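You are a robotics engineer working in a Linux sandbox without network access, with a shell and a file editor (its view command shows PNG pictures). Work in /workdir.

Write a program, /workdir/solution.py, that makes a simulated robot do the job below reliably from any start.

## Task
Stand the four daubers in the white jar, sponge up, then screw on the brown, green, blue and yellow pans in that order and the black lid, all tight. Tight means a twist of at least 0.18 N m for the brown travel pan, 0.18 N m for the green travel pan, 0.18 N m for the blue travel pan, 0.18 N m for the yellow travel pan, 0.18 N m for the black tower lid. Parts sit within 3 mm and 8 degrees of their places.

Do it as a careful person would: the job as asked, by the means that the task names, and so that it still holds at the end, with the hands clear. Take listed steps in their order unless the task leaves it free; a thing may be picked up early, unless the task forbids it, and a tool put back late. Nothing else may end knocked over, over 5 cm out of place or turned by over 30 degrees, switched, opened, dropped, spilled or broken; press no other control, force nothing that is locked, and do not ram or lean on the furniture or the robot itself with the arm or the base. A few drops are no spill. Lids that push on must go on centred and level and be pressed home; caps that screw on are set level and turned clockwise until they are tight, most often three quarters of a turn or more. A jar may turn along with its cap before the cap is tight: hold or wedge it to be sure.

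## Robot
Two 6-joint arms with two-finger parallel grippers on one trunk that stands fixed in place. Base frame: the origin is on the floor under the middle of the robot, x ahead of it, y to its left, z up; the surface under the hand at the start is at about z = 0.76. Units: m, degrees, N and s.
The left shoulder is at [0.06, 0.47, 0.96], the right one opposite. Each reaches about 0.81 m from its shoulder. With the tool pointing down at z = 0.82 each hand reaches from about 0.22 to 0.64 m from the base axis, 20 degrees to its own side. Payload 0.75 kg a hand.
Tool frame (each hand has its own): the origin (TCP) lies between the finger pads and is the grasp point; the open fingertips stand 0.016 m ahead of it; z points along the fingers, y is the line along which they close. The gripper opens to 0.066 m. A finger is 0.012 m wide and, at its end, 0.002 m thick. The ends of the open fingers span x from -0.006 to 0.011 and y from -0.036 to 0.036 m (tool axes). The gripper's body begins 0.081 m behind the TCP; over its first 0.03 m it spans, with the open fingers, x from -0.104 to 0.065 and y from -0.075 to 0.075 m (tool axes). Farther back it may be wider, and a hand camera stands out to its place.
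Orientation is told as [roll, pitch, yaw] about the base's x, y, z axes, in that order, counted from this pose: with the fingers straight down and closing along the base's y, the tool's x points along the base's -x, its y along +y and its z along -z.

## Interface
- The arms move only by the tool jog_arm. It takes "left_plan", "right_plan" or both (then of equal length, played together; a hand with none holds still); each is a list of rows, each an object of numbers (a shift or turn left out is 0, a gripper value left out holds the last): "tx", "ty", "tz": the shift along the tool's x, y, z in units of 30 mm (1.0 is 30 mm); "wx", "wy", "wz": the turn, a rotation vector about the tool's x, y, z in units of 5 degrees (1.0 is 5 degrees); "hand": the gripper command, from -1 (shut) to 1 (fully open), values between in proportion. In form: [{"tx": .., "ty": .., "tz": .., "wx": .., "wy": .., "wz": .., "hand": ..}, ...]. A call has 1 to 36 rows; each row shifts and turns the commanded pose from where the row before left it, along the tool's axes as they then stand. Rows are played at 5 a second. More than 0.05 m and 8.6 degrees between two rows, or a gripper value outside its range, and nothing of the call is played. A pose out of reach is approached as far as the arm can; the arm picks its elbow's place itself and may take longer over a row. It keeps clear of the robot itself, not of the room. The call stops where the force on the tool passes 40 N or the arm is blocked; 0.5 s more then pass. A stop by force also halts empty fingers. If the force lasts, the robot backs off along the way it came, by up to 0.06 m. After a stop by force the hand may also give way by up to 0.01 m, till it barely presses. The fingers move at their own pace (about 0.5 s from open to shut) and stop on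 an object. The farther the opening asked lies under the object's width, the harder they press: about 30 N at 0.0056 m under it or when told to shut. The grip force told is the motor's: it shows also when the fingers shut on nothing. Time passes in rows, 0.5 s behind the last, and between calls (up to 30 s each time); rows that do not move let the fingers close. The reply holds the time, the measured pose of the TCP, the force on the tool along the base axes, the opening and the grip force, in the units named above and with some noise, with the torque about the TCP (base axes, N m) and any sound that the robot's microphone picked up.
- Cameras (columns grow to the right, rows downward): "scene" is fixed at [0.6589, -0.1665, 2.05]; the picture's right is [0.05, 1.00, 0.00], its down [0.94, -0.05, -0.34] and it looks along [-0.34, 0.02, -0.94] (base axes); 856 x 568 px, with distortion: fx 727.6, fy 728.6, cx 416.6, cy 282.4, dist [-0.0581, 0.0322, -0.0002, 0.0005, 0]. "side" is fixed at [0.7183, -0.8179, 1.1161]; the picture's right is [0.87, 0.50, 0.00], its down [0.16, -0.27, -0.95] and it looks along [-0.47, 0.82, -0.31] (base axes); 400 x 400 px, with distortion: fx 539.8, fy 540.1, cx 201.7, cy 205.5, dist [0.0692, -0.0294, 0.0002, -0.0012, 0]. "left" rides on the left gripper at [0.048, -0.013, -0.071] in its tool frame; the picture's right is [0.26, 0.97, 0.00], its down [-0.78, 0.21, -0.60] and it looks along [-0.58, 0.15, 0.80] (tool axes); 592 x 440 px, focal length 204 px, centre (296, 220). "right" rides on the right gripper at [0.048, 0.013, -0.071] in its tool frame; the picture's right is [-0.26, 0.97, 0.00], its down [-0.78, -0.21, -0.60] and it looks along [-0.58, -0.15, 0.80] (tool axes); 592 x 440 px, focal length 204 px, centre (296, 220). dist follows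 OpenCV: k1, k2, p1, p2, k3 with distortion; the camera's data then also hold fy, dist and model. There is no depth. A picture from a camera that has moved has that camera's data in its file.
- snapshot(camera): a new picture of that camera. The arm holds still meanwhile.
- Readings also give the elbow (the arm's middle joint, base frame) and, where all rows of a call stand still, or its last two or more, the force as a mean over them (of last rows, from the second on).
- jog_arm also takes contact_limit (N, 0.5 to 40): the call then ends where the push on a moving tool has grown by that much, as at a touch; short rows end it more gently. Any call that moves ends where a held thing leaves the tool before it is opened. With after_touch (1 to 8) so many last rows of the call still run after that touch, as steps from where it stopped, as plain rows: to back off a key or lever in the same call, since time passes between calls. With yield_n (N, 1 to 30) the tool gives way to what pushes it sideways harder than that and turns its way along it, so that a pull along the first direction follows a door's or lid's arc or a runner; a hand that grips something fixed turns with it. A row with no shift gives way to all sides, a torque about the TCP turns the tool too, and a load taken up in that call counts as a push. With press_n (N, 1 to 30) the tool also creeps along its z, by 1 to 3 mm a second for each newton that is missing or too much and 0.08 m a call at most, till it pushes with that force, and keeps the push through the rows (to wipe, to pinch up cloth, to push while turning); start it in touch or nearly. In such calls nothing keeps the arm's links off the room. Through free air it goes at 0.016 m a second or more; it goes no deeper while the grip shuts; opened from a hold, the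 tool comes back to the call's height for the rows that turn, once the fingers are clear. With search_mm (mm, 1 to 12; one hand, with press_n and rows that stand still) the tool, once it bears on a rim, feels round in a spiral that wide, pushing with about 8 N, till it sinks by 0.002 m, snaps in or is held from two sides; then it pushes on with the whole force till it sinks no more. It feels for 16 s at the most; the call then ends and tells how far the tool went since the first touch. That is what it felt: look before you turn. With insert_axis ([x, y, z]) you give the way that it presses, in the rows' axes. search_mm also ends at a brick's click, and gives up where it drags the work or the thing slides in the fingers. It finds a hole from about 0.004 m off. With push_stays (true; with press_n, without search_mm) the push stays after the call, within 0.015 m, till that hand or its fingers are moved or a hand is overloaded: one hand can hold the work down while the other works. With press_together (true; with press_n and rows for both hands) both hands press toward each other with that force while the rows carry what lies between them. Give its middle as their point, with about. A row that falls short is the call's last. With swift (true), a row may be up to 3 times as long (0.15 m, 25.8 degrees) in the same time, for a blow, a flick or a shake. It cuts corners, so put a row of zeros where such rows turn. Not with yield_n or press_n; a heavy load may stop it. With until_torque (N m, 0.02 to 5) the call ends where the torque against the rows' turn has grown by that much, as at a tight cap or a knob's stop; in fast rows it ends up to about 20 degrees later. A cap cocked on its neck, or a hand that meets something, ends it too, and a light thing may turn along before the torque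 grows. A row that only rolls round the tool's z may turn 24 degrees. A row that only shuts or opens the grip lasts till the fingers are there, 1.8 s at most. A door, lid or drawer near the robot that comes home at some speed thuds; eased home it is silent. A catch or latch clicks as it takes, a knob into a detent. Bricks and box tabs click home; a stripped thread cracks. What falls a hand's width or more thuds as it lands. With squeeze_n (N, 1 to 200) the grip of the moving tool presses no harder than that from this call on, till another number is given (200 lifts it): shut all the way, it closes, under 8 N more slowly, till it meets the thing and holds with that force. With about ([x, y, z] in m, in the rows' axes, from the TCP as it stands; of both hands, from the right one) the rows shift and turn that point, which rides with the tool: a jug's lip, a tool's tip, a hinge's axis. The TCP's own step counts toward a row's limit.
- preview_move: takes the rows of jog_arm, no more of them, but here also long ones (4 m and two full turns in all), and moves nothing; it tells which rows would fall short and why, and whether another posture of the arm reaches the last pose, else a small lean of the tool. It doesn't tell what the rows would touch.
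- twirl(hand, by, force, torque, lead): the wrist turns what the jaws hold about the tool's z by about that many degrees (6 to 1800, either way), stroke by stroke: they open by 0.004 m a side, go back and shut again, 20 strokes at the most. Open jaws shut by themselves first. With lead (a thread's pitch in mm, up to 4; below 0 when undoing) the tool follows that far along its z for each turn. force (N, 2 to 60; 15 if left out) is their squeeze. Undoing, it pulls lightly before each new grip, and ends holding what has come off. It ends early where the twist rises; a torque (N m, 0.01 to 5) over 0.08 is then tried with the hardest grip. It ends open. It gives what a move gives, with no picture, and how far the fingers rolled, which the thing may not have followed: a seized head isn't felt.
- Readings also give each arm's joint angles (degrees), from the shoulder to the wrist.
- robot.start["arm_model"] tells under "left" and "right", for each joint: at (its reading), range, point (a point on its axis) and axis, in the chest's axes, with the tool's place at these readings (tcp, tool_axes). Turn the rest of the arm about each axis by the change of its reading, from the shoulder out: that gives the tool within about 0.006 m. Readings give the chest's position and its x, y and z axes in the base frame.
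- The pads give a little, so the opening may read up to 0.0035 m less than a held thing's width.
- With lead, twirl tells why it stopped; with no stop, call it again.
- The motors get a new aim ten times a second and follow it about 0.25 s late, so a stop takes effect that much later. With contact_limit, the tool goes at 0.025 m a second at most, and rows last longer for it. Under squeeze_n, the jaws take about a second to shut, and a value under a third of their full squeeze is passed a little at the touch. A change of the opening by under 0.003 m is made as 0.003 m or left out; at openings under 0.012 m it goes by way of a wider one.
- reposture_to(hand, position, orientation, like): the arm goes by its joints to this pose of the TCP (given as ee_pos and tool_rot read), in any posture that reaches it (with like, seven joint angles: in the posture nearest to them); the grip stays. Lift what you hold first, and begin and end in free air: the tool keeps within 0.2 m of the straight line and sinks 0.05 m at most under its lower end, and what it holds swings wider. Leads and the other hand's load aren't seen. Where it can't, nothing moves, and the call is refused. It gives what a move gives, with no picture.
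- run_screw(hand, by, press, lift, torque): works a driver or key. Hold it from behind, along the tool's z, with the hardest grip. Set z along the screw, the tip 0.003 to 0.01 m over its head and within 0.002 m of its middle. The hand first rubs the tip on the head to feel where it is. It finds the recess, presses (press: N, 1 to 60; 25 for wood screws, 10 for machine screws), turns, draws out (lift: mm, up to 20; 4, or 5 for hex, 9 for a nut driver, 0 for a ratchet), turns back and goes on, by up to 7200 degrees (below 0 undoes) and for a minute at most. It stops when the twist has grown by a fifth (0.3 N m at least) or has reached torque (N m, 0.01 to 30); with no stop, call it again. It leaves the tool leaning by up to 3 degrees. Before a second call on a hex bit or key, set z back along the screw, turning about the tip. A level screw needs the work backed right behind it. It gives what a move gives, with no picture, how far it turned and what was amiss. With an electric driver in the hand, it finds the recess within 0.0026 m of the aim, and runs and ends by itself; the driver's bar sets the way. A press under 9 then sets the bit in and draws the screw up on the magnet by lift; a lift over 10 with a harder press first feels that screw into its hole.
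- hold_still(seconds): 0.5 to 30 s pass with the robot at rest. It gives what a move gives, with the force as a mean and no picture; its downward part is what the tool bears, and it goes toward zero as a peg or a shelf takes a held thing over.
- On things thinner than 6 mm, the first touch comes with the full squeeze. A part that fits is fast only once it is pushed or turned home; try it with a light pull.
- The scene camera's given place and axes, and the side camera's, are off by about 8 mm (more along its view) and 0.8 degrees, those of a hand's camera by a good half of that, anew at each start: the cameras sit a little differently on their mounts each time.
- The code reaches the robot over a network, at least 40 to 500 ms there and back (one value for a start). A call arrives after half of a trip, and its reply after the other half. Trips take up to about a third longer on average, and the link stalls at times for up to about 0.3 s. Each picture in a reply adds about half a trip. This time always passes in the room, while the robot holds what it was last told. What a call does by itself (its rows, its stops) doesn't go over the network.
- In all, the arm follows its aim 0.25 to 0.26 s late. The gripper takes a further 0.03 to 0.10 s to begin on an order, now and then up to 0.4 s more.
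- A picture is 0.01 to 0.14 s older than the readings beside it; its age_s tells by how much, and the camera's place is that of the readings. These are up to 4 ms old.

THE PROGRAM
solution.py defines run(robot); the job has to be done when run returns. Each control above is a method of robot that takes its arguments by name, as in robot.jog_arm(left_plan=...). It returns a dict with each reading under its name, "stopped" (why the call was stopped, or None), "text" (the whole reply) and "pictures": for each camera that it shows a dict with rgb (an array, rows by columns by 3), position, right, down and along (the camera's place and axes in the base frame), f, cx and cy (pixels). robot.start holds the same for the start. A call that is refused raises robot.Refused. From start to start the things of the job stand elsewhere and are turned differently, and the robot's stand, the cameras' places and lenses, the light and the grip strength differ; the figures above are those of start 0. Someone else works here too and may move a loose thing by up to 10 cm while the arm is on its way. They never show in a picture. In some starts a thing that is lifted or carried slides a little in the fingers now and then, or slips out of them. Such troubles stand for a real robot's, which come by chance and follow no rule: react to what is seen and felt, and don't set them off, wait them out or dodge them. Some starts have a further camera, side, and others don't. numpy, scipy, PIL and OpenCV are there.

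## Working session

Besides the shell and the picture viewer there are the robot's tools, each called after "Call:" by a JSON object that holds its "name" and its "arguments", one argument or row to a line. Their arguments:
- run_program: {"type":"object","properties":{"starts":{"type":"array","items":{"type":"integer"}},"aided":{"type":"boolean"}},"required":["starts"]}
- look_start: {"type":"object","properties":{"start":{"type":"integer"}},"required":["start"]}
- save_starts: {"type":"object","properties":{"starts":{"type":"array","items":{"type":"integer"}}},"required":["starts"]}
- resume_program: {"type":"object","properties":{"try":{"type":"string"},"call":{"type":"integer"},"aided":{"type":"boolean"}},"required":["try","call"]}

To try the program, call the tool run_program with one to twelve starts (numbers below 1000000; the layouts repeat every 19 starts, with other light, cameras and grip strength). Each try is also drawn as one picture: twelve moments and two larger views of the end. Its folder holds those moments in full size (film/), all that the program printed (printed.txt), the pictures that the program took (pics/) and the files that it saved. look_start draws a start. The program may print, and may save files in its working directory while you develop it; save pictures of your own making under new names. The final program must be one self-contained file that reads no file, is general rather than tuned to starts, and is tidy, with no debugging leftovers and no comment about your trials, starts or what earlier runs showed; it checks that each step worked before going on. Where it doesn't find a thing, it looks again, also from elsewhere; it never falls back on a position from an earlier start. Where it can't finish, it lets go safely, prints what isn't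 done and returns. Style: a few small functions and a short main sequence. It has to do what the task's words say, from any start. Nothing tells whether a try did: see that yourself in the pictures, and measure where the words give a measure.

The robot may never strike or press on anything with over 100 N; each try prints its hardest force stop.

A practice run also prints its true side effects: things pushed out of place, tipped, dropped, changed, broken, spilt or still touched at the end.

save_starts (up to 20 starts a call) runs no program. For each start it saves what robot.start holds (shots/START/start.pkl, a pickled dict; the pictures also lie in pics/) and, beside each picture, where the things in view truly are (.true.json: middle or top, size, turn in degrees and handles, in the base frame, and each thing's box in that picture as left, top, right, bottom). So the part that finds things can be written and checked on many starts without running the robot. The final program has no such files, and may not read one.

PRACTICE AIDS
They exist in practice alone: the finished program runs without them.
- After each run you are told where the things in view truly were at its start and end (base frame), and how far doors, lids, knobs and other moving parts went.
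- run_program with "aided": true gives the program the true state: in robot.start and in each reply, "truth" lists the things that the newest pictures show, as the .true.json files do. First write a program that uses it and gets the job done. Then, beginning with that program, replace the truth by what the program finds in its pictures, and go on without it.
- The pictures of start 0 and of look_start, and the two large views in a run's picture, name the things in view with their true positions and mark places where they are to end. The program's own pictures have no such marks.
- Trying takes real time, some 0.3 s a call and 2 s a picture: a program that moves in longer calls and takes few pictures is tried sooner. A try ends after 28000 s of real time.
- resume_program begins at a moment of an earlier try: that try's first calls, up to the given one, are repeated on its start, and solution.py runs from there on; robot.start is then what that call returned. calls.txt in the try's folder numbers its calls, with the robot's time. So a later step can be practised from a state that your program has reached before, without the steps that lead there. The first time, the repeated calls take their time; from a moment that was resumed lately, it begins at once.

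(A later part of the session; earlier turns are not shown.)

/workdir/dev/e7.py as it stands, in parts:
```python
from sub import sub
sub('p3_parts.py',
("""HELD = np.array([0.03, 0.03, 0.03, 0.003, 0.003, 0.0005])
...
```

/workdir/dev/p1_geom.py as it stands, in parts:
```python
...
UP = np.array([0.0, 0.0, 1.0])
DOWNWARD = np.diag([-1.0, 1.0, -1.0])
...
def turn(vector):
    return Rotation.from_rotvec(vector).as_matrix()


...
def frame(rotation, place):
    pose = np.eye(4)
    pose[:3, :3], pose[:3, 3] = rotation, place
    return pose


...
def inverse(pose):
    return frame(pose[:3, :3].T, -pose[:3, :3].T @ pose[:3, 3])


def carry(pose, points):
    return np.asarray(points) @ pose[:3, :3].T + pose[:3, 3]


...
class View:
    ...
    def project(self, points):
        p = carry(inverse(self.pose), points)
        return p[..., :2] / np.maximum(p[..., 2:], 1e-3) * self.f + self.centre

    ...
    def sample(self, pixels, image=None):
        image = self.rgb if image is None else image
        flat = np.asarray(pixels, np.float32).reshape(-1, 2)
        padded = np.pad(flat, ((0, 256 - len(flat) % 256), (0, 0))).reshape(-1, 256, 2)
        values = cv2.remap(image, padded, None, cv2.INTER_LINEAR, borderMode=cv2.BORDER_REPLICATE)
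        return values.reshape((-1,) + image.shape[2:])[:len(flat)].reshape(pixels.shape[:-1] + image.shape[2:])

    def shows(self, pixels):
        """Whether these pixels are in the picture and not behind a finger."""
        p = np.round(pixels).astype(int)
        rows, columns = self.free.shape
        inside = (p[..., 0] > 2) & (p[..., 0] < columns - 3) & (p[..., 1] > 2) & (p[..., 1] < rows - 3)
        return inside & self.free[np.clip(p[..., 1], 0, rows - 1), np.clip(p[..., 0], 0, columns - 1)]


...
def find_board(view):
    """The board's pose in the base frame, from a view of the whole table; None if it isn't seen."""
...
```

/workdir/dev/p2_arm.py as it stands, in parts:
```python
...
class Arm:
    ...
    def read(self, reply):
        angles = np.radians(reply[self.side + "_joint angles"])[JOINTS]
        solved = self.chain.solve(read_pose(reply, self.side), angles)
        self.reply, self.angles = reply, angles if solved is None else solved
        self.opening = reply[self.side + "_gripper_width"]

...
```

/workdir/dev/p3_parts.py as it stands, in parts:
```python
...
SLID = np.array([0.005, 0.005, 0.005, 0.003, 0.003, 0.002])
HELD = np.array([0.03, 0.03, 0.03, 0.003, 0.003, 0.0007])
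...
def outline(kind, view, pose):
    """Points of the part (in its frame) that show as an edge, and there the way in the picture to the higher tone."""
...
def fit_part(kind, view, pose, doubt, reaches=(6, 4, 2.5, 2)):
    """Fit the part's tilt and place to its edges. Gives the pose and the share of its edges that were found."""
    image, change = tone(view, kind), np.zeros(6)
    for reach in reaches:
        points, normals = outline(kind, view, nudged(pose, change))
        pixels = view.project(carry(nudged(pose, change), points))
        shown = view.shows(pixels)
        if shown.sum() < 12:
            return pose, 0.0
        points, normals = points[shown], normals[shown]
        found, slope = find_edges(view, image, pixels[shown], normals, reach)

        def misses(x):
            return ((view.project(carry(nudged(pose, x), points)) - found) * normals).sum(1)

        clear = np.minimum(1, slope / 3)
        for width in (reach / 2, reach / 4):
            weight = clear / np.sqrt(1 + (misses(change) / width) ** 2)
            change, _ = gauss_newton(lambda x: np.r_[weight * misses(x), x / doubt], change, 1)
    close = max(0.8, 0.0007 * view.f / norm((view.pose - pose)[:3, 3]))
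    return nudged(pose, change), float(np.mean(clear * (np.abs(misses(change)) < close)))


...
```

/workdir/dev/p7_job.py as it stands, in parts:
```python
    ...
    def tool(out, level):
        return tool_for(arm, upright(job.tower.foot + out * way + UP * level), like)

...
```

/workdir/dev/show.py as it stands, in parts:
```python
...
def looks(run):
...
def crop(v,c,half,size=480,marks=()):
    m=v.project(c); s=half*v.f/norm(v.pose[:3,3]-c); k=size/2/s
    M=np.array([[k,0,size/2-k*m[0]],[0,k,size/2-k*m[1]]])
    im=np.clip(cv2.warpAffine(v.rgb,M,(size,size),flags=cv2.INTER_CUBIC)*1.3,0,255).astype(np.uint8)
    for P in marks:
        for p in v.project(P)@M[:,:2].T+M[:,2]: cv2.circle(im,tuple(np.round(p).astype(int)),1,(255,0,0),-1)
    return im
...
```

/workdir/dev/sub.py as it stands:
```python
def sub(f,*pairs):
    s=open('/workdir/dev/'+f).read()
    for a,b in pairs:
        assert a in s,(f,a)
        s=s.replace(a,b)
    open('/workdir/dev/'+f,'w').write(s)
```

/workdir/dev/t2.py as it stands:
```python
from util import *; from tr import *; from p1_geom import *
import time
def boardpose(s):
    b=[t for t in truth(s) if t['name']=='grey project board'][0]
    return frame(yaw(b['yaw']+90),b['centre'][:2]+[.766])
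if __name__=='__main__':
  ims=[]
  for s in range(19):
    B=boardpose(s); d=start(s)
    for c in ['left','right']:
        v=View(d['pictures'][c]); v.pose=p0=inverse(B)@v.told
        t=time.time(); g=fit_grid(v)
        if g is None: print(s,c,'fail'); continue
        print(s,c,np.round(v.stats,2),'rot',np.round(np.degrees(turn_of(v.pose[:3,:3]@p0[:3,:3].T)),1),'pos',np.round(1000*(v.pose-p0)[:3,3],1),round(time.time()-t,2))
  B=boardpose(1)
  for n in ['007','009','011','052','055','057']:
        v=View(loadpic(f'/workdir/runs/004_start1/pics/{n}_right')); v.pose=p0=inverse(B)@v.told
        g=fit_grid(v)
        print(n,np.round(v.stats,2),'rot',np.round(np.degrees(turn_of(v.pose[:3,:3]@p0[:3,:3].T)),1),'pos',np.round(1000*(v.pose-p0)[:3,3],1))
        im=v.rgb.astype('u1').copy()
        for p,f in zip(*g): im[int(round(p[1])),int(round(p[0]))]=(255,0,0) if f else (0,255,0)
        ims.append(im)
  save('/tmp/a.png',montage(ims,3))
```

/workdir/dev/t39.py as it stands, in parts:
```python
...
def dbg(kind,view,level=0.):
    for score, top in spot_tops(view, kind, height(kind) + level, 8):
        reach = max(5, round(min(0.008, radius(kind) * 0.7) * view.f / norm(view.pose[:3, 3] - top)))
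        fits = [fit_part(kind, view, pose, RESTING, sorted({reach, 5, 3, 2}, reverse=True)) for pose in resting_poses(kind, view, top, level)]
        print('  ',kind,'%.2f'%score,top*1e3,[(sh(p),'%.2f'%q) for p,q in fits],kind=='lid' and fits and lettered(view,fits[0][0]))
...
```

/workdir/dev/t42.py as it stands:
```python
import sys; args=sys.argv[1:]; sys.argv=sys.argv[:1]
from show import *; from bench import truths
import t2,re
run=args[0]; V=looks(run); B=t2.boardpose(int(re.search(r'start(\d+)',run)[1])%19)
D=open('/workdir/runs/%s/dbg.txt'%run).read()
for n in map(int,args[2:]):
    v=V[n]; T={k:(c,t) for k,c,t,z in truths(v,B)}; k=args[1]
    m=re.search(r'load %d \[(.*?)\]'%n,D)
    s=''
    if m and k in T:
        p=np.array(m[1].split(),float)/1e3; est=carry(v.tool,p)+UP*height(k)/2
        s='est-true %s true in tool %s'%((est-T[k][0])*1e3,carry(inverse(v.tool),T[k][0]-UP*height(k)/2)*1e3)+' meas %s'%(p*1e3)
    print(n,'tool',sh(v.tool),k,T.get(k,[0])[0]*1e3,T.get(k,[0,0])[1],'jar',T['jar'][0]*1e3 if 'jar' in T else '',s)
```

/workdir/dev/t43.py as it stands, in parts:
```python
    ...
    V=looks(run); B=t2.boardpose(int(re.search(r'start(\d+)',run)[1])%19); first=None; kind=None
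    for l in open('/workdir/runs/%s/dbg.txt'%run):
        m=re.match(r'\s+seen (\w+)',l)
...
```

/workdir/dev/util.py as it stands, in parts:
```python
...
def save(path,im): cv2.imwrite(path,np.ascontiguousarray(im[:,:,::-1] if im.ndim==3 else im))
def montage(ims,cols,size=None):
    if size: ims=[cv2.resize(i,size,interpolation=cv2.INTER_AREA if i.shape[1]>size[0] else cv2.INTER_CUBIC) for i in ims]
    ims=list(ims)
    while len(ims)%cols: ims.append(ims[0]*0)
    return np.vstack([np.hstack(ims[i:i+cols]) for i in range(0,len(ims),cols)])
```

```bash
cd /workdir/dev && awk '/== step 4 4/{f=1} f' ../runs/037_start31/dbg.txt | cut -c1-200; python t42.py 037_start31 lid $(awk '/== step 4 4/{f=1} f&&/ load /{print $2}' ../runs/037_start31/dbg.txt) | cut -c1-250
```

```text
== step 4 4 call 654 pic 99
move lid right Grip(along=0.0095, opening=0.066, lean=24) 60 to [ 75. -75.   0.]
   seen lid [101.   58.8  -0.1] tilt [ 0. -0.] moved [-0.  -0.9 -0. ]
   move 1.2 [-0.7 -1.2 -1.8] [-0.4 -0.3 -2.7] [-1.3 -0.9 -2.1] [-0.5  1.2 -1.9] [-1.  -0.9 -1. ] [-0.2 -0.2 -1.1] 0.2
   grip 0.0525 24.8 [-0.3 -0.1  1.6]
   load 101 [ 6.7 -0.1 22. ] tilt [-22.8   0.2] was [ 6.5 -0.  22.2] tilt [-23.3   0. ] q 0.95
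   seen lid [ 76.  -74.5   0. ] tilt [-0. -0.] moved [1.  0.5 0. ]
   grip 0.0529 25.4 [-1.1 -0.3 -0.4]
   load 103 [ 2.9  0.1 22.2] tilt [ 0.3 -1. ] was [ 1.9 -0.  21.1] tilt [0.4 0.2] q 0.78
   seen yellow [-12.2   1.7  71.2] tilt [ 0. -0.] moved [-0.4 -0.6  0. ]
   load 104 [ 3.   0.4 21.9] tilt [-0.2 -2.9] was [ 2.9  0.1 22.2] tilt [ 0.3 -1. ] q 0.79
   load 105 [ 3.   0.5 21.8] tilt [-0.7 -3.8] was [ 3.   0.4 21.9] tilt [-0.2 -2.9] q 0.76
   SEAT lid [-0.1  0.2  7.4] [-0.8 -0.8  3.2] [3.1 2.9 3. ] az 56
   load 106 [ 3.   0.5 21.7] tilt [-0.5 -4. ] was [ 3.   0.5 21.8] tilt [-0.7 -3.8] q 0.74
   gap 3.1 [-9.9  3.6 88.3] tilt [-0.6 -0.4]
   load 107 [ 3.1  0.3 22. ] tilt [-1.  -3.9] was [ 3.   0.5 21.7] tilt [-0.5 -4. ] q 0.80
   load 108 [ 3.1  0.3 21.8] tilt [-0.9 -3.8] was [ 3.1  0.3 22. ] tilt [-1.  -3.9] q 0.79
   seen yellow [-11.    3.6  71.2] tilt [ 0. -0.] moved [ 1.2  1.9 -0. ]
   load 109 [ 3.1  0.5 21.8] tilt [-1.2 -4. ] was [ 3.1  0.3 21.8] tilt [-0.9 -3.8] q 0.78
   load 110 [ 3.1  0.5 21.8] tilt [-1.1 -4.1] was [ 3.1  0.5 21.8] tilt [-1.2 -4. ] q 0.79
   SEAT lid [ 0.3 -0.   9.2] [1.1 0.7 3.1] [2.6 3.  3.2] az 56
   load 111 [ 3.   0.6 21.9] tilt [-0.8 -4.5] was [ 3.1  0.5 21.8] tilt [-1.1 -4.1] q 0.77
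   gap 3.2 [-8.6  5.6 88.4] tilt [-0.3 -0.1]
   load 112 [ 3.   0.4 21.9] tilt [-0.6 -4.1] was [ 3.   0.6 21.9] tilt [-0.8 -4.5] q 0.75
   load 113 [ 3.   0.4 22. ] tilt [-0.8 -4.2] was [ 3.   0.4 21.9] tilt [-0.6 -4.1] q 0.81
   seen yellow [-10.3   4.2  71.2] tilt [ 0. -0.] moved [ 0.7  0.7 -0. ]
   load 114 [ 3.   0.5 21.9] tilt [-1.1 -4.3] was [ 3.   0.4 22. ] tilt [-0.8 -4.2] q 0.84
   load 115 [ 3.1  0.5 21.9] tilt [-1.2 -4.5] was [ 3.   0.5 21.9] tilt [-1.1 -4.3] q 0.81
   SEAT lid [ 0.2 -0.4  8.1] [0.8 0.2 3.4] [4.  3.2 3.1] az 56
   load 116 [ 3.   0.5 21.8] tilt [-0.9 -4.2] was [ 3.1  0.5 21.9] tilt [-1.2 -4.5] q 0.77
   gap 3.5 [-7.5  6.3 88.7] tilt [-0.3 -0.8]
   load 117 [ 3.   0.4 22. ] tilt [-0.9 -4. ] was [ 3.   0.5 21.8] tilt [-0.9 -4.2] q 0.82
   load 118 [ 3.   0.4 21.9] tilt [-0.9 -3.9] was [ 3.   0.4 22. ] tilt [-0.9 -4. ] q 0.81
   seen yellow [-8.9  6.1 71.2] tilt [ 0. -0.] moved [ 1.4  1.9 -0. ]
   load 119 [ 3.1  0.4 21.8] tilt [-1.3 -4.2] was [ 3.   0.4 21.9] tilt [-0.9 -3.9] q 0.83
   load 120 [ 3.   0.4 21.9] tilt [-1.1 -4.3] was [ 3.1  0.4 21.8] tilt [-1.3 -4.2] q 0.84
   SEAT lid [0.1 0.9 6.7] [2.  1.7 4.4] [4.5 5.1 3.2] az 56
   load 121 [ 3.2  0.4 22.4] tilt [-1.7 -4. ] was [ 3.   0.4 21.9] tilt [-1.1 -4.3] q 0.79
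   gap 2.7 [-5.2 10.3 87.8] tilt [-1.  -1.5]
   load 122 [ 2.8 -0.  20.4] tilt [ 0.6 -2.2] was [ 3.2  0.4 22.4] tilt [-1.7 -4. ] q 0.97
   gap 2.5 [-4.  12.3 87.4] tilt [ 0.3 -5. ]
   load 124 [ 2.6 -0.1 20.9] tilt [ 2.5 -0.3] was [ 2.8 -0.  20.4] tilt [ 0.6 -2.2] q 0.99
 5:0.11/-0.04 10:0.11/-0.06 15:0.12/-0.10 20:0.12/-0.08 25:0.13/-0.06 30:0.11/-0.09 35:0.16/-0.10 40:0.14/-0.09 45:0.12/-0.12 50:0.11/-0.10 55:0.11/-0.06
   load 126 [ 2.6 -0.1 21.5] tilt [ 2.8 -0.8] was [ 2.6 -0.1 20.9] tilt [ 2.5 -0.3] q 0.94
 5:0.16/-0.13 10:0.12/-0.10 15:0.10/-0.11 20:0.20/-0.07 23:0.22/-0.13 26:0.25/-0.17 29:0.26/-0.19 32:0.34/-0.22 33.25:0.34/-0.27 34.5:0.37/-0.24 35.75:0.39/-0.28 37:0.40/-0.31 38.25:0.37/-0.33 39.5:0.
   load 127 [ 2.6  0.1 21.5] tilt [ 2.9 -0.8] was [ 2.6 -0.1 21.5] tilt [ 2.8 -0.8] q 0.96
   seen lid [-6.   7.3 85.3] tilt [0. 0.] moved [2.9 1.1 0. ]
   tower [-6.1  7.2 85.4] tilt [0.3 0.2] level 85.2 q 1.00
survey lid[-5  8]
DONE troubles 1 calls 849
[0, 0]
101 tool [ 72.4 -78.1  51.1] tilt [14.7 17.4] lid [ 74. -76.  35.] 1 jar [-13.   2.  17.] est-true [ 0.1 -0.2  0.1] true in tool [ 6.6  0.2 22.1] meas [ 6.7 -0.1 22. ]
103 tool [-48.4 -22.4 152.2] tilt [ 1. -0.] lid [-46. -20. 138.] 1 jar [-13.   2.  17.] est-true [ 0.5 -1.  -1.1] true in tool [ 3.  -1.  21.1] meas [ 2.9  0.1 22.2]
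104 tool [-14.5   0.2 124.4] tilt [-0.1  0.7] lid [-12.   2. 110.] 1 jar [-13.   2.  17.] est-true [ 0.2 -0.3 -0.6] true in tool [ 3.  -0.  21.3] meas [ 3.   0.4 21.9]
105 tool [-15.1   0.5 115. ] tilt [-1.8  2.3] lid [-13.   3. 101.] 3 jar [-13.   2.  17.] est-true [ 0.  -0.5 -1. ] true in tool [ 3.2 -0.  20.9] meas [ 3.   0.5 21.8]
106 tool [-12.    1.1 110. ] tilt [-1.9  3.6] lid [-10.   4.  96.] 4 jar [-11.   4.  17.] est-true [ 0.1 -0.4 -0.9] true in tool [ 3.2  0.  20.9] meas [ 3.   0.5 21.7]
107 tool [-51.1 -23.7 152.4] tilt [-0.2 -0.4] lid [-49. -22. 138.] 0 jar [-11.   4.  17.] est-true [ 0.6 -0.5 -0.8] true in tool [ 2.8 -0.5 21.2] meas [ 3.1  0.3 22. ]
108 tool [-51.7 -20.8 153.4] tilt [ 0.2 -0. ] lid [-49. -19. 139.] 0 jar [-11.   4.  17.] est-true [ 0.2 -0.5 -0.5] true in tool [ 3.2 -0.2 21.3] meas [ 3.1  0.3 21.8]
109 tool [-13.4   0.5 122.9] tilt [-2.8  2.6] lid [-12.   3. 109.] 4 jar [-11.   4.  17.] est-true [ 0.4 -0.3 -1.1] true in tool [ 2.9 -0.1 20.8] meas [ 3.1  0.5 21.8]
110 tool [-12.4   1.6 115.2] tilt [-2.6  2.9] lid [-11.   4. 101.] 4 jar [-11.   4.  17.] est-true [ 0.5 -0.1 -0.7] true in tool [ 2.7  0.1 21.1] meas [ 3.1  0.5 21.8]
111 tool [-10.5   3.2 110.3] tilt [-2.8  3.5] lid [-9.  6. 96.] 4 jar [-10.   6.  17.] est-true [ 0.4 -0.5 -0.8] true in tool [ 2.9 -0.  21.1] meas [ 3.   0.6 21.9]
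112 tool [-49.1 -18.2 151.9] tilt [0.3 0.4] lid [-47. -16. 138.] 1 jar [-11.   5.  17.] est-true [ 0.8 -0.8 -1.2] true in tool [ 2.8 -0.7 20.7] meas [ 3.   0.4 21.9]
113 tool [-49.1 -20.1 152.2] tilt [0.1 0. ] lid [-47. -18. 138.] 0 jar [-11.   5.  17.] est-true [ 0.7 -0.8 -1. ] true in tool [ 2.8 -0.7 21. ] meas [ 3.   0.4 22. ]
114 tool [-12.5   2.1 124.7] tilt [-2.8  3.5] lid [-11.   5. 111.] 4 jar [-11.   5.  17.] est-true [ 0.2 -0.4 -1.4] true in tool [ 3.  -0.1 20.6] meas [ 3.   0.5 21.9]
115 tool [-11.9   1.5 116.7] tilt [-2.9  3.2] lid [-10.   4. 103.] 4 jar [-11.   5.  17.] est-true [-0.1 -0.  -1.3] true in tool [ 3.2  0.4 20.6] meas [ 3.1  0.5 21.9]
116 tool [ -9.4   3.6 110.4] tilt [-2.7  3.9] lid [-8.  7. 96.] 5 jar [-9.  7. 17.] est-true [ 0.4 -0.7 -0.5] true in tool [ 3.  -0.4 21.4] meas [ 3.   0.5 21.8]
117 tool [-49.3 -19.1 152.3] tilt [0.1 0. ] lid [-47. -17. 138.] 0 jar [-9.  7. 17.] est-true [ 0.4 -0.9 -0.8] true in tool [ 3.1 -0.6 21.2] meas [ 3.   0.4 22. ]
118 tool [-49.1 -19.5 152.8] tilt [-0. -0.] lid [-47. -17. 139.] 0 jar [-9.  7. 17.] est-true [ 0.6 -1.3 -1.2] true in tool [ 3.1 -1.1 20.7] meas [ 3.   0.4 21.9]
119 tool [-11.2   4.2 123.7] tilt [-2.9  3.1] lid [ -9.   7. 110.] 4 jar [-9.  7. 17.] est-true [-0.4 -0.3 -1.3] true in tool [ 3.6  0.2 20.5] meas [ 3.1  0.4 21.8]
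120 tool [-11.1   4.3 115. ] tilt [-3.4  2.7] lid [-10.   7. 101.] 4 jar [-9.  7. 17.] est-true [ 0.3 -0.5 -1.1] true in tool [ 2.9 -0.2 20.9] meas [ 3.   0.4 21.9]
121 tool [ -7.2   7.4 110.2] tilt [-2.5  4. ] lid [-5. 11. 96.] 5 jar [-5. 11. 17.] est-true [-0.2 -0.7 -1.3] true in tool [ 3.7 -0.2 21.1] meas [ 3.2  0.4 22.4]
122 tool [ -1.6   8.4 107.5] tilt [-2.5  4.4] lid [-4. 12. 94.] 2 jar [-5. 14. 17.] est-true [0.  0.3 0.2] true in tool [ 2.6 -0.2 20.6] meas [ 2.8 -0.  20.4]
124 tool [ -5.9   4.4 187.1] tilt [-2.  -0.5] lid [ -9.   7. 173.] 4 jar [-8.  2. 97.] est-true [ 0.7 -0.8  0.1] true in tool [ 3.6 -0.2 21. ] meas [ 2.6 -0.1 20.9]
126 tool [ -7.8   2.7 187.3] tilt [-2.1  1.7] lid [-11.   6. 173.] 0 jar [-11.   6.  97.] est-true [ 0.8 -0.6 -0.2] true in tool [ 3.6 -0.4 21.3] meas [ 2.6 -0.1 21.5]
127 tool [ -9.9   2.9 137.8] tilt [0.  0.1] lid [-11.   6. 124.] 3 jar [-9.  3. 48.] est-true [ 0.5 -0.6 -0.9] true in tool [ 3.3 -0.2 20.6] meas [ 2.6  0.1 21.5]
```

```bash
cd /workdir/dev && cat show.py | head -50; cat t39.py
```

```text
"""show.py run idx[:zoom] ... : pictures of a run by look number, flipped upright"""
import sys; from p7_job import *; from logrobot import readlog; from util import *
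def looks(run):
    L=readlog('/workdir/runs/'+run); out={}; n=0
    for name,kw,r in L:
        if name=='snapshot':
            n+=1; v=View(r['pictures'][kw['camera']]); v.truth=r.get('truth'); v.cam=kw['camera']; out[n]=v
        if name=='note' and 'mount' in kw:
            a=Arm.__new__(Arm); a.side=kw['side']; a.mount=kw['mount']; a.opening=kw['opening']
            class X(Arm): pose=kw['tool']
            a.__class__=X; a.place_view(v); v.pose=kw['pose']; v.tool=kw['tool']; v.opening=kw['opening']; v.mount=kw['mount']
    return out
def crop(v,c,half,size=480,marks=()):
    m=v.project(c); s=half*v.f/norm(v.pose[:3,3]-c); k=size/2/s
    M=np.array([[k,0,size/2-k*m[0]],[0,k,size/2-k*m[1]]])
    im=np.clip(cv2.warpAffine(v.rgb,M,(size,size),flags=cv2.INTER_CUBIC)*1.3,0,255).astype(np.uint8)
    for P in marks:
        for p in v.project(P)@M[:,:2].T+M[:,2]: cv2.circle(im,tuple(np.round(p).astype(int)),1,(255,0,0),-1)
    return im
if __name__=='__main__':
    V=looks(sys.argv[1]); ims=[]
    for a in sys.argv[2:]:
        n,*z=a.split(':'); v=V[int(n)]
        im=crop(v,carry(v.tool,[0,0,float(z[1]) if len(z)>1 else .03]),float(z[0])) if z else cv2.resize(np.clip(v.rgb*1.2,0,255).astype('u1'),(480,480))
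        cv2.putText(im,a,(3,14),0,.5,(255,255,0)); ims.append(im)
    save('/tmp/a.png',montage(ims,min(3,len(ims))))
from show import *
def dbg(kind,view,level=0.):
    for score, top in spot_tops(view, kind, height(kind) + level, 8):
        reach = max(5, round(min(0.008, radius(kind) * 0.7) * view.f / norm(view.pose[:3, 3] - top)))
        fits = [fit_part(kind, view, pose, RESTING, sorted({reach, 5, 3, 2}, reverse=True)) for pose in resting_poses(kind, view, top, level)]
        print('  ',kind,'%.2f'%score,top*1e3,[(sh(p),'%.2f'%q) for p,q in fits],kind=='lid' and fits and lettered(view,fits[0][0]))
def col(view,P):
    pixels = view.project(at_height(lattice(np.arange(-0.1, 0.1, 0.007), np.arange(-0.25, 0.25, 0.007)), 0))
    board = view.sample(pixels[view.shows(pixels)] if view.shows(pixels).sum() > 20 else pixels)
    grey = np.median(board[board.mean(1) >= np.percentile(board.mean(1), 35)], 0)
    c=view.sample(view.project(np.array(P))); r=np.log((c+8)/(grey+8))
    print('  grey',grey,c.tolist(),np.round(np.stack([r.mean(1),r[:,0]-r[:,1],r[:,2]-r[:,1]],1)*100).tolist())
if __name__=='__main__':
    V=looks('032_start12'); dbg('lid',V[89]); col(V[89],[[.101+d,.059,.0137] for d in (-.02,.02)]+[[.14,.059,-.006]])
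    V=looks('032_start6'); dbg('dauber',V[9]); col(V[9],[[-.125,-.068,.006],[-.141,-.068,.006]])
```

```bash
cd /workdir/dev && cat > t48.py <<'E'
import sys; args=sys.argv[1:]; sys.argv=sys.argv[:1]
from show import *
import re
ims=[]
for a in args:
    run,kind,ns=a.split(':'); V=looks(run); D=open('/workdir/runs/%s/dbg.txt'%run).read()
    for n in map(int,ns.split(',')):
        v=V[n]; m=re.search(r'load %d \[(.*?)\] tilt \[(.*?)\]'%n,D); p=np.array(m[1].split(),float)/1e3; t=np.radians(np.array(m[2].split(),float))
        z=np.r_[np.sin(t),0]; z[2]=-np.sqrt(1-z@z); R=turn(np.cross(-UP,z))@DOWNWARD
        pose=v.tool@frame(R,p); pts,_=outline(kind,v,pose); P=carry(pose,pts); P=P[v.shows(v.project(P))]
        for marks in ([],[P]):
            im=crop(v,carry(pose,UP*.01),.042,520,marks); im=np.clip(255*(im/255.)**.6,0,255).astype('u1'); cv2.putText(im,'%s %d'%(run,n),(3,14),0,.5,(255,255,0)); ims.append(im)
save('/tmp/a.png',montage(ims,min(2,len(ims))))
E
python t48.py 037_start31:lid:104,124
```

```text
(no output)
```

View /tmp/a.png

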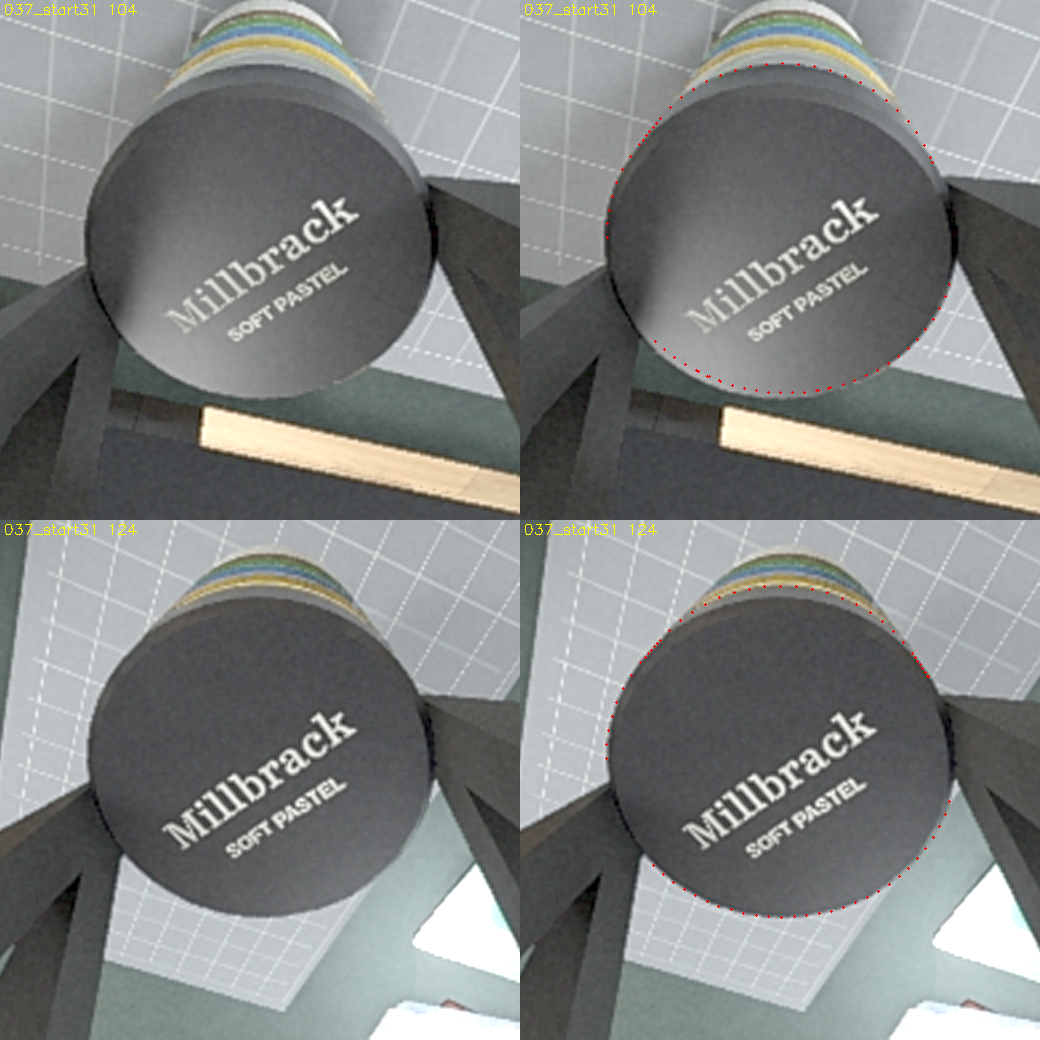

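```bash
cd /workdir/dev && cat > t49.py <<'E'
import sys; args=sys.argv[1:]; sys.argv=sys.argv[:1]
from show import *
import re,glob,pickle,os,p1_geom,p3_parts
def inhand(p,t):
    p=np.array(p.split(),float)/1e3; t=np.radians(np.array(t.split(),float))
    z=np.r_[np.sin(t),0]; z[2]=-np.sqrt(1-z@z); return frame(turn(np.cross(-UP,z))@DOWNWARD,p)
if not os.path.exists('/tmp/lids.pkl'):
    S=[]
    for f in sorted(glob.glob('/workdir/runs/03[2-7]_start*/dbg.txt')):
        run=f.split('/')[3]; V=None; k=pend=None
        for l in open(f):
            m=re.match(r'\s+seen (\w+) ',l)
            if m: pend=m[1]
            if l.startswith('   grip'): k=pend; new=True
            m=re.match(r'\s+load (\d+) \[(.*?)\] tilt \[(.*?)\] was \[(.*?)\] tilt \[(.*?)\]',l)
            if m and k=='lid':
                V=V or looks(run)
                if new: S.append((run,inhand(m[4],m[5]),[])); new=False
                v=V[int(m[1])]; v.truth=None; v.rgb=v.rgb.astype('u1'); S[-1][2].append((int(m[1]),v))
    pickle.dump(S,open('/tmp/lids.pkl','wb'))
S=pickle.load(open('/tmp/lids.pkl','rb'))
def mk(w):
    def find_edges(view, image, pixels, normals, reach):
        offsets = np.arange(-reach - 1.5, reach + 1.6, 0.5)
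        values = view.sample(pixels[:, None] + offsets[:, None] * normals[:, None], image)
        g=2 * np.gradient(values, axis=1)
        slope = np.maximum(np.maximum(g,-w*g), 1e-3)
        peak = offsets[(slope * np.exp(-(offsets / (1.2 * reach)) ** 2) * (np.abs(offsets) <= reach)).argmax(1)]
        weight = slope ** 3 * (np.abs(offsets - peak[:, None]) <= 1.5)
        return pixels + (weight @ offsets / weight.sum(1))[:, None] * normals, slope[offsets == peak[:, None]]
    return find_edges
for run,h0,seq in S:
    if len(seq)<3: continue
    for w in (0,.6,1):
        p3_parts.find_edges=mk(w); h=h0; out=[]
        for n,v in seq[:4]:
            v.rgb=v.rgb.astype('f4'); e=v.tool@h
            pose,q=fit_part('lid',v,fit_part('lid',v,e,SLID,(8,5,3))[0],HELD); h=inverse(v.tool)@pose
            out.append('%4.1f %4.1f z%4.1f q%2d'%(*np.degrees(h[:2,2]),1e3*(h-h0)[2,3],q*99))
        print(run[2:].ljust(10),'%.1f'%w,' | '.join(out))
E
python t49.py
```

```text
2_start1   0.0  0.2  0.7 z 1.1 q92 |  0.2  0.6 z 1.2 q70 |  0.4  0.9 z 1.2 q73 | -0.2  0.0 z 1.5 q96
2_start1   0.6  0.2  0.6 z 1.1 q99 |  0.4  0.3 z 1.3 q94 |  0.5  0.4 z 1.3 q97 | -0.2 -0.1 z 1.5 q96
2_start1   1.0  0.2  0.6 z 1.1 q99 |  0.4  0.3 z 1.3 q94 |  0.5  0.4 z 1.3 q97 | -0.2 -0.1 z 1.5 q96
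2_start5   0.0 -0.2 -1.0 z 0.0 q75 |  0.2 -0.7 z-0.1 q91 |  0.2 -0.4 z-0.1 q91 |  0.5 -0.6 z 0.1 q96
2_start5   0.6 -0.2 -0.6 z-0.2 q96 |  0.5 -0.8 z 0.0 q97 |  0.6 -0.8 z 0.1 q97 |  0.7 -0.7 z 0.1 q96
2_start5   1.0 -0.2 -0.6 z-0.2 q97 |  0.4 -0.8 z 0.0 q97 |  0.6 -0.8 z 0.1 q97 |  0.6 -0.8 z 0.1 q96
4_start0   0.0  0.7 -0.1 z 0.6 q66 |  1.0  0.8 z 0.2 q78 |  0.8  0.7 z 0.4 q68 |  1.7  0.0 z 0.5 q67
4_start0   0.6  0.7  0.5 z 0.0 q94 |  1.2  0.8 z 0.2 q92 |  1.1  0.8 z 0.2 q93 |  2.0  0.4 z-0.0 q96
4_start0   1.0  0.6  0.5 z-0.0 q95 |  1.1  0.7 z 0.2 q92 |  1.1  0.7 z 0.2 q93 |  2.0  0.3 z-0.1 q96
4_start2   0.0  0.3  1.7 z-3.1 q57 |  0.5  0.2 z 0.3 q80 |  0.8 -0.3 z 0.4 q75 |  1.4  0.9 z-2.8 q56
4_start2   0.6  0.4 -0.0 z 0.2 q85 |  0.8 -0.4 z 0.3 q91 |  1.0 -0.5 z 0.3 q91 |  1.2 -0.3 z 0.4 q88
4_start2   1.0  0.5  0.0 z 0.2 q88 |  0.9 -0.4 z 0.3 q91 |  1.0 -0.6 z 0.3 q91 |  1.0 -0.3 z 0.3 q92
4_start3   0.0 -0.0 -0.3 z-0.6 q93 |  0.2 -0.3 z-0.4 q89 |  0.6  0.2 z-0.4 q89 |  0.7 -0.5 z-0.3 q97
4_start3   0.6  0.1 -0.3 z-0.6 q97 |  0.4 -0.5 z-0.4 q96 |  0.8  0.0 z-0.3 q93 |  0.8 -0.6 z-0.2 q96
4_start3   1.0  0.1 -0.2 z-0.6 q93 |  0.4 -0.4 z-0.3 q96 |  0.9 -0.1 z-0.3 q93 |  0.8 -0.6 z-0.2 q97
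4_start4   0.0 -0.1 -0.9 z 0.0 q64 | -0.6 -2.2 z 0.3 q78 | -0.8 -3.3 z 0.4 q78 | -0.1 -1.1 z-0.6 q99
4_start4   0.6  0.5  0.5 z-0.5 q95 |  1.1  0.6 z-0.2 q98 |  1.6  1.0 z-0.1 q94 |  1.5  0.1 z-0.2 q99
4_start4   1.0  0.5  0.5 z-0.5 q95 |  1.1  0.6 z-0.2 q98 |  1.6  1.0 z-0.1 q96 |  1.4  0.1 z-0.2 q99
4_start6   0.0  0.5  0.3 z-0.2 q79 |  0.8  1.4 z-0.2 q93 |  0.9  1.6 z-0.1 q92 | -0.4  0.9 z 0.4 q99
4_start6   0.6  0.6  0.2 z-0.3 q94 |  0.9  1.4 z-0.2 q94 |  1.0  1.6 z-0.1 q92 | -0.3  0.9 z 0.4 q99
4_start6   1.0  0.5  0.4 z-0.3 q96 |  0.8  1.5 z-0.2 q90 |  0.9  1.6 z-0.2 q91 | -0.4  0.9 z 0.4 q99
5_start10  0.0  1.3 -0.1 z 0.1 q50 |  1.2 -0.2 z 0.9 q67 |  1.4 -0.2 z 1.0 q68 |  1.1 -0.5 z 1.1 q99
5_start10  0.6  0.9  0.7 z 0.6 q89 |  1.4  1.1 z 0.4 q94 |  1.8  1.1 z 0.6 q95 |  1.5 -0.1 z 1.3 q99
5_start10  1.0  0.9  0.8 z 0.6 q93 |  1.4  1.2 z 0.5 q94 |  1.8  1.1 z 0.6 q95 |  1.4 -0.0 z 1.2 q99
5_start11  0.0  0.6 -0.4 z 0.6 q60 |  0.6 -0.2 z-0.2 q85 |  0.7 -0.2 z-0.2 q90 |  0.5 -0.0 z-0.3 q99
5_start11  0.6  0.3  0.3 z-0.6 q93 |  0.3  0.2 z-0.4 q94 |  0.3  0.2 z-0.3 q97 |  0.4  0.0 z-0.3 q99
5_start11  1.0  0.3  0.2 z-0.7 q93 |  0.3  0.2 z-0.4 q93 |  0.3  0.1 z-0.3 q97 |  0.4  0.0 z-0.3 q99
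5_start12  0.0  1.0  0.9 z-6.2 q43 |  1.1  0.8 z 0.5 q79 |  1.4  0.8 z 0.3 q78 |  0.6  0.2 z 0.1 q99
5_start12  0.6  0.6  0.1 z-0.2 q91 |  1.0  0.3 z 0.2 q93 |  1.5  0.3 z 0.2 q95 |  0.6  0.0 z 0.1 q99
5_start12  1.0  0.4  0.2 z-0.3 q90 |  0.9  0.2 z 0.1 q93 |  1.3  0.4 z 0.1 q95 |  0.5  0.1 z 0.0 q99
5_start14  0.0 -0.8 -0.8 z 1.5 q61 |  0.0 -0.2 z-0.2 q86 |  0.5  0.1 z-0.0 q86 |  0.1 -0.2 z 0.0 q99
5_start14  0.6  0.8 -0.0 z-0.1 q94 |  0.9  0.1 z 0.1 q93 |  0.9  0.3 z 0.1 q96 |  0.3 -0.1 z 0.1 q99
5_start14  1.0  0.8 -0.0 z-0.1 q96 |  0.9  0.1 z 0.1 q93 |  0.9  0.3 z 0.1 q96 |  0.3 -0.1 z 0.1 q99
5_start15  0.0  0.0  0.6 z-0.3 q83 |  0.3  0.7 z-0.3 q91 |  0.2  0.5 z-0.3 q96 |  0.2  0.2 z 0.0 q97
5_start15  0.6 -0.1  0.5 z-0.2 q94 |  0.1  0.7 z-0.3 q91 |  0.1  0.5 z-0.3 q96 |  0.2  0.2 z 0.0 q97
5_start15  1.0 -0.1  0.5 z-0.2 q94 |  0.1  0.7 z-0.3 q90 |  0.1  0.5 z-0.3 q96 |  0.2  0.2 z-0.0 q97
5_start16  0.0  0.6  0.6 z-1.9 q89 |  0.6  0.9 z-1.8 q82 |  0.8  1.3 z-1.9 q86 | -0.1  1.0 z-1.4 q91
5_start16  0.6  0.7  0.4 z-1.8 q99 |  0.8 -0.0 z-1.5 q97 |  0.8 -0.0 z-1.6 q97 | -0.2  0.7 z-1.5 q99
5_start16  1.0  0.7  0.4 z-1.8 q99 |  0.8 -0.0 z-1.6 q98 |  0.8 -0.1 z-1.6 q96 | -0.2  0.7 z-1.5 q99
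5_start17  0.0  0.1 -0.5 z 0.2 q72 |  0.3  0.6 z-0.0 q87 |  0.4  1.3 z-0.0 q95 |  0.6  0.1 z 0.2 q96
5_start17  0.6  0.3  0.3 z 0.1 q94 |  0.5  1.4 z-0.1 q93 |  0.5  1.3 z 0.0 q95 |  0.7  0.2 z 0.2 q96
5_start17  1.0  0.2  0.4 z 0.1 q94 |  0.5  1.2 z-0.1 q90 |  0.4  1.1 z 0.1 q95 |  0.7  0.1 z 0.2 q96
5_start18  0.0  0.6  0.4 z-0.0 q76 |  0.7  1.2 z-0.1 q96 |  0.9  1.6 z-0.1 q97 | -0.2  0.6 z 0.4 q99
5_start18  0.6  0.6  0.5 z-0.1 q91 |  0.7  1.2 z-0.1 q96 |  0.9  1.6 z-0.1 q97 | -0.2  0.6 z 0.4 q99
5_start18  1.0  0.6  0.6 z-0.1 q90 |  0.7  1.2 z-0.1 q96 |  0.9  1.6 z-0.1 q97 | -0.2  0.6 z 0.4 q99
5_start7   0.0 -0.9 -2.0 z-0.0 q72 | -0.2 -2.0 z-0.5 q76 |  0.1 -2.0 z-0.3 q76 |  1.0 -0.8 z-1.0 q97
5_start7   0.6  0.7  0.3 z-0.9 q94 |  0.9  0.8 z-0.6 q94 |  1.0  0.8 z-0.5 q99 |  1.5 -0.1 z-0.8 q97
5_start7   1.0  0.7  0.2 z-0.9 q92 |  0.9  0.7 z-0.6 q94 |  1.0  0.8 z-0.5 q99 |  1.5 -0.1 z-0.8 q97
5_start8   0.0  1.0 -0.1 z-0.1 q65 |  1.2 -0.0 z 0.0 q87 |  1.3 -0.1 z 0.0 q87 |  0.8 -0.1 z-0.2 q96
5_start8   0.6  1.0  0.3 z-0.3 q89 |  1.2  0.2 z-0.0 q96 |  1.2  0.1 z-0.1 q96 |  0.8 -0.0 z-0.2 q96
5_start8   1.0  1.0  0.3 z-0.3 q88 |  1.2  0.2 z-0.0 q96 |  1.3  0.1 z-0.0 q94 |  0.8 -0.0 z-0.3 q96
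7_start13  0.0  0.4 -0.1 z 0.3 q74 |  0.9  0.4 z 0.8 q86 |  1.3  0.8 z 0.8 q87 |  1.7  0.8 z 0.8 q86
7_start13  0.6  0.7 -0.1 z 0.5 q86 |  1.0  0.7 z 0.7 q96 |  1.3  0.9 z 0.8 q96 |  1.7  0.8 z 0.8 q97
7_start13  1.0  0.6  0.3 z 0.5 q87 |  1.0  0.8 z 0.7 q96 |  1.3  1.0 z 0.8 q97 |  1.7  0.8 z 0.8 q97
7_start16  0.0  0.9 -1.1 z 1.9 q58 |  0.6 -0.4 z-0.0 q90 |  0.4 -0.4 z-0.0 q90 |  1.6 -0.5 z-0.2 q88
7_start16  0.6  0.4  0.2 z-0.0 q92 |  0.4  0.1 z-0.1 q96 |  0.3 -0.2 z-0.1 q97 |  1.5 -0.6 z-0.2 q96
7_start16  1.0  0.4  0.2 z-0.1 q95 |  0.4  0.1 z-0.1 q96 |  0.3 -0.2 z-0.1 q97 |  1.5 -0.6 z-0.2 q96
7_start19  0.0  0.4 -0.4 z 0.8 q67 |  0.6  0.1 z 0.3 q80 |  0.4  0.4 z 0.3 q72 |  1.2  0.1 z 0.3 q71
7_start19  0.6  0.3  0.0 z 0.2 q91 |  0.6  0.1 z 0.3 q94 |  0.7  0.2 z 0.4 q92 |  1.6  0.1 z 0.2 q96
7_start19  1.0  0.3  0.0 z 0.2 q91 |  0.5  0.2 z 0.3 q94 |  0.6  0.1 z 0.4 q97 |  1.6  0.1 z 0.2 q96
7_start25  0.0  0.1 -0.3 z 0.4 q65 |  0.5 -0.8 z 0.7 q62 |  0.7 -1.1 z 0.8 q64 |  1.1 -0.8 z 0.3 q66
7_start25  0.6  0.5  0.6 z-0.1 q96 |  1.1  0.7 z 0.3 q94 |  1.2  0.8 z 0.3 q97 |  1.4  0.6 z 0.0 q96
7_start25  1.0  0.5  0.6 z-0.1 q96 |  1.1  0.7 z 0.3 q94 |  1.4  0.7 z 0.4 q97 |  1.7  0.4 z 0.1 q96
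7_start29  0.0  0.5 -0.7 z 1.5 q60 |  0.7  0.4 z 0.2 q92 |  0.7  0.6 z 0.1 q92 |  1.6  0.5 z-0.3 q91
7_start29  0.6  0.8 -0.1 z-0.6 q96 |  0.7  0.7 z 0.1 q98 |  0.5  0.9 z-0.0 q97 |  1.5  0.6 z-0.3 q97
7_start29  1.0  0.8 -0.0 z-0.6 q97 |  0.7  0.7 z 0.1 q99 |  0.5  0.9 z 0.0 q97 |  1.5  0.6 z-0.3 q97
7_start31  0.0  0.3 -1.0 z 1.1 q75 | -0.2 -2.8 z 0.7 q78 | -0.5 -3.8 z 0.8 q75 | -0.3 -4.0 z 0.7 q72
7_start31  0.6  0.9  0.7 z-0.1 q97 |  1.2  0.7 z 0.0 q95 |  1.3  0.7 z 0.0 q94 |  1.4  0.8 z 0.0 q94
7_start31  1.0  0.9  0.6 z-0.2 q96 |  1.2  0.7 z-0.0 q96 |  1.4  0.9 z 0.1 q93 |  1.4  0.8 z 0.1 q95
7_start35  0.0 -0.1  0.9 z-0.7 q52 |  0.4  0.7 z-0.3 q93 |  0.6  0.5 z-0.2 q92 |  1.2  0.4 z-0.6 q93
7_start35  0.6  0.5  0.6 z-0.7 q87 |  0.6  0.6 z-0.2 q97 |  0.6  0.6 z-0.2 q94 |  1.3  0.4 z-0.6 q99
7_start35  1.0  0.4  0.5 z-0.8 q90 |  0.6  0.6 z-0.2 q97 |  0.6  0.6 z-0.2 q94 |  1.3  0.4 z-0.6 q99
```

```bash
cd /workdir/dev && cat bench.py; python bench.py 035_start10 035_start11 035_start12 035_start14 035_start17 037_start31 037_start25 034_start0 034_start2 2>&1 | tail -12
```

```text
"""bench.py run... : detection on the logged pictures against the truth"""
from show import *; from t36 import kindof; import t2,re,sys,pickle
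def truths(v,B):
    out=[]
    for t in v.truth or []:
        k=kindof(t['name'])
        if k: out.append((k,carry(inverse(B),t['centre']),t['tilt'],t['foot_top_z'][0]-BOARD_TOP))
    return out
def check(v,B,tag,hand):
    T=truths(v,B); jar=[c for k,c,_,_ in T if k=='jar']
    for kind in ['jar','dauber']+CAPS:
        def resting(k,c,z):
            if k=='dauber': return z<.002
            above=[1 for k2,c2,_,z2 in T if k2!='dauber' and norm((c2-c)[:2])<.03 and z2>z+.005]
            return not above and (z<.002 or any(norm((c-j)[:2])<.003 for j in jar) and all(z2<.002 for k2,c2,_,z2 in T if k2=='jar') and abs((z-FIRST_LEVEL+.004)%TIER-.004)<.003)
        want=[(c,t,z) for k,c,t,z in T if k==kind and resting(k,c,z)]
        if hand:
            p=lambda c:v.project(c[None])
            want=[w for w in want if norm((w[0]-v.tool[:3,3])[:2])<(.06 if v.tool[2,3]<.15 else .15) and v.shows(v.project(w[0]+np.array([yaw(a)[:,0] for a in range(0,360,30)])*radius(kind))).mean()>.8 and w[0][2]<v.tool[2,3]-.04]
        if not want: continue
        level=want[0][2] if want[0][2]>.01 else 0.
        if level: level=cap_level(CAPS.index(kind))
        found=find_parts(kind,v,level); mid=lambda p:carry(p.pose,UP*height(kind)/2)
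        if kind=='dauber': found=[p for p in found if all(norm((p.top-j)[:2])>.027 for j in jar)]
        for c,t,z in want:
            d=[norm((mid(p)-c)[:2]) for p in found]; N[hand]+=1
            if not d or min(d)>.005: print(tag,kind,'MISS',c*1e3,t,'%.0f'%(1e3*min(d+[.999])))
            elif (found[int(np.argmin(d))].tilt>45)!=(t>45): print(tag,kind,'POSE',c*1e3,t)
        for i,p in enumerate(found):
            if all(norm((mid(p)-c)[:2])>.02 for k,c,_,_ in T if k==kind): print(tag,kind,'FALSE rank',i,'of',len(want),mid(p)*1e3,int(p.tilt))
N=[0,0]
for a in sys.argv[1:]:
    if a=='starts':
        for s in list(range(19))+list(range(100,120)):
            st=pickle.load(open(f'/workdir/shots/{s}/start.pkl','rb')); v=View(st['pictures']['scene']); find_board(v)
            from tr import truth
            v.truth=truth(s); check(v,t2.boardpose(s),'start %d'%s,0)
        continue
    V=looks(a); B=t2.boardpose(int(re.search(r'start(\d+)',a)[1])%19); pose=None
    for n,v in V.items():
        b=[t for t in v.truth or [] if 'project board' in t['name']]
        if b and n==1: B=frame(B[:3,:3],np.r_[b[0]['centre'][:2],BOARD_TOP])
        if v.cam=='scene':
            if pose is None: find_board(v); pose=v.pose
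            v.pose=pose; check(v,B,'%s %d scene'%(a,n),0)
        elif hasattr(v,'tool'): check(v,B,'%s %d'%(a,n),1)
print(N)
035_start10 89 lid MISS [  -2.1 -118.     7. ] 0 999
035_start11 84 lid MISS [ -54.7 -178.4    7. ] 0 999
035_start11 86 lid MISS [ -54.7 -178.4    7. ] 0 999
035_start11 98 lid MISS [ -54.7 -178.4    7. ] 0 999
035_start12 96 lid MISS [101.  59.   7.] 0 999
035_start12 98 lid MISS [-46.  60.   7.] 0 999
035_start14 106 yellow MISS [19. 80.  9.] 0 999
037_start31 1 scene jar MISS [116. 146.  16.] 12 999
037_start31 8 scene jar MISS [116. 146.  16.] 12 999
037_start31 84 lid MISS [101.  59.   7.] 0 999
037_start25 71 lid MISS [  -2.7 -270.     5. ] 9 999
[729, 407]
```

```bash
cd /workdir/dev && python - <<'E'
from sub import sub
sub('p1_geom.py',('''def find_edges(view, image, pixels, normals, reach):
    """The steepest rise of the image near each pixel along its normal, and how steep that is."""
    offsets = np.arange(-reach - 1.5, reach + 1.6, 0.5)
    values = view.sample(pixels[:, None] + offsets[:, None] * normals[:, None], image)
    slope = np.maximum(2 * np.gradient(values, axis=1), 1e-3)
''','''def find_edges(view, image, pixels, normals, reach, falls=0.0):
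    """The steepest rise of the image near each pixel along its normal, and how steep. A fall counts by that share."""
    offsets = np.arange(-reach - 1.5, reach + 1.6, 0.5)
    rise = 2 * np.gradient(view.sample(pixels[:, None] + offsets[:, None] * normals[:, None], image), axis=1)
    slope = np.maximum(np.maximum(rise, -falls * rise), 1e-3)
'''))
sub('p3_parts.py',('''find_edges(view, image, pixels[shown], normals, reach)''','''find_edges(view, image, pixels[shown], normals, reach, 0.6 if kind == "lid" else 0)'''))
E
python bench.py 035_start10 035_start11 035_start12 035_start14 035_start17 037_start31 037_start25 034_start0 034_start2 2>&1 | tail -12; python bench.py starts | tail
```

```text
035_start10 89 lid MISS [  -2.1 -118.     7. ] 0 999
035_start11 84 lid MISS [ -54.7 -178.4    7. ] 0 999
035_start11 86 lid MISS [ -54.7 -178.4    7. ] 0 999
035_start11 98 lid MISS [ -54.7 -178.4    7. ] 0 999
035_start12 96 lid MISS [101.  59.   7.] 0 999
035_start12 98 lid MISS [-46.  60.   7.] 0 999
035_start14 106 yellow MISS [19. 80.  9.] 0 999
037_start31 1 scene jar MISS [116. 146.  16.] 12 999
037_start31 8 scene jar MISS [116. 146.  16.] 12 999
037_start31 84 lid MISS [101.  59.   7.] 0 999
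037_start25 71 lid MISS [  -2.7 -270.     5. ] 9 999
[729, 407]
start 109 yellow MISS [19. 80.  9.] 0 9
start 109 lid MISS [102. -32.   7.] 0 9
start 111 blue MISS [ -89.9 -197.     9. ] 0 999
start 111 lid MISS [-45.5 -12.4   7. ] 0 999
start 115 green MISS [-34.8 219.4   9. ] 0 999
start 115 lid MISS [  38.7 -211.4    7. ] 0 999
start 117 green MISS [-75. 179.   9.] 0 999
start 117 blue MISS [   0. -147.    9.] 0 999
start 118 lid MISS [  66.1 -276.8    5. ] 8 11
[390, 0]
```

```bash
cd /workdir/dev && python - <<'E'
from t39 import *
ims=[]
for run,n,c in [('035_start11',98,[-.0547,-.1784,.0137]),('037_start31',84,[.101,.059,.0137]),('037_start25',71,[-.0027,-.27,.012]),('035_start12',98,[-.046,.06,.0137]),('035_start10',89,[-.002,-.118,.0137]),('037_start31',8,[.116,.146,.03])]:
    v=looks(run)[n]; print(run,n,v.cam, sh(v.tool) if hasattr(v,'tool') else '')
    if v.cam=='scene': find_board(v); dbg('jar',v)
    else: dbg('lid',v)
    ims.append(crop(v,np.array(c),.07,360))
save('/tmp/a.png',montage(ims,3))
E
```

```text
035_start11 98 right [-71.7 -85.4 172.2] tilt [-0.1  0.3]
   lid 0.43 [-174.   -68.    13.7] [('[-177.3  -66.3   -6. ] tilt [-0.  0.]', '0.21')] False
037_start31 84 right [-14.   -1.6 164.4] tilt [ 3.2 -0.5]
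   lid 0.29 [142.5 125.5  13.7] [('[144.9 129.8  -6. ] tilt [0. 0.]', '0.23'), ('[143.  128.9  -3.2] tilt [6. 0.]', '0.23')] False
037_start25 71 right [-102.4 -242.6  177. ] tilt [-0.9 -0.4]
   lid 0.44 [-210.  -315.5   13.7] [('[-210.4 -321.3   -6. ] tilt [ 0. -0.]', '0.21')] False
035_start12 98 right [-44.6  55.9  76.9] tilt [-0.2 -0.3]
   lid 0.24 [-81.   70.   13.7] [('[-79.8  65.4   0. ] tilt [-0.  0.]', '0.23')] False
035_start10 89 right [-73.    7.3 174.6] tilt [0.1 0.2]
   lid 0.37 [-156.    14.5   13.7] [('[-159.    16.1   -6. ] tilt [0. 0.]', '0.32')] False
037_start31 8 scene 
```

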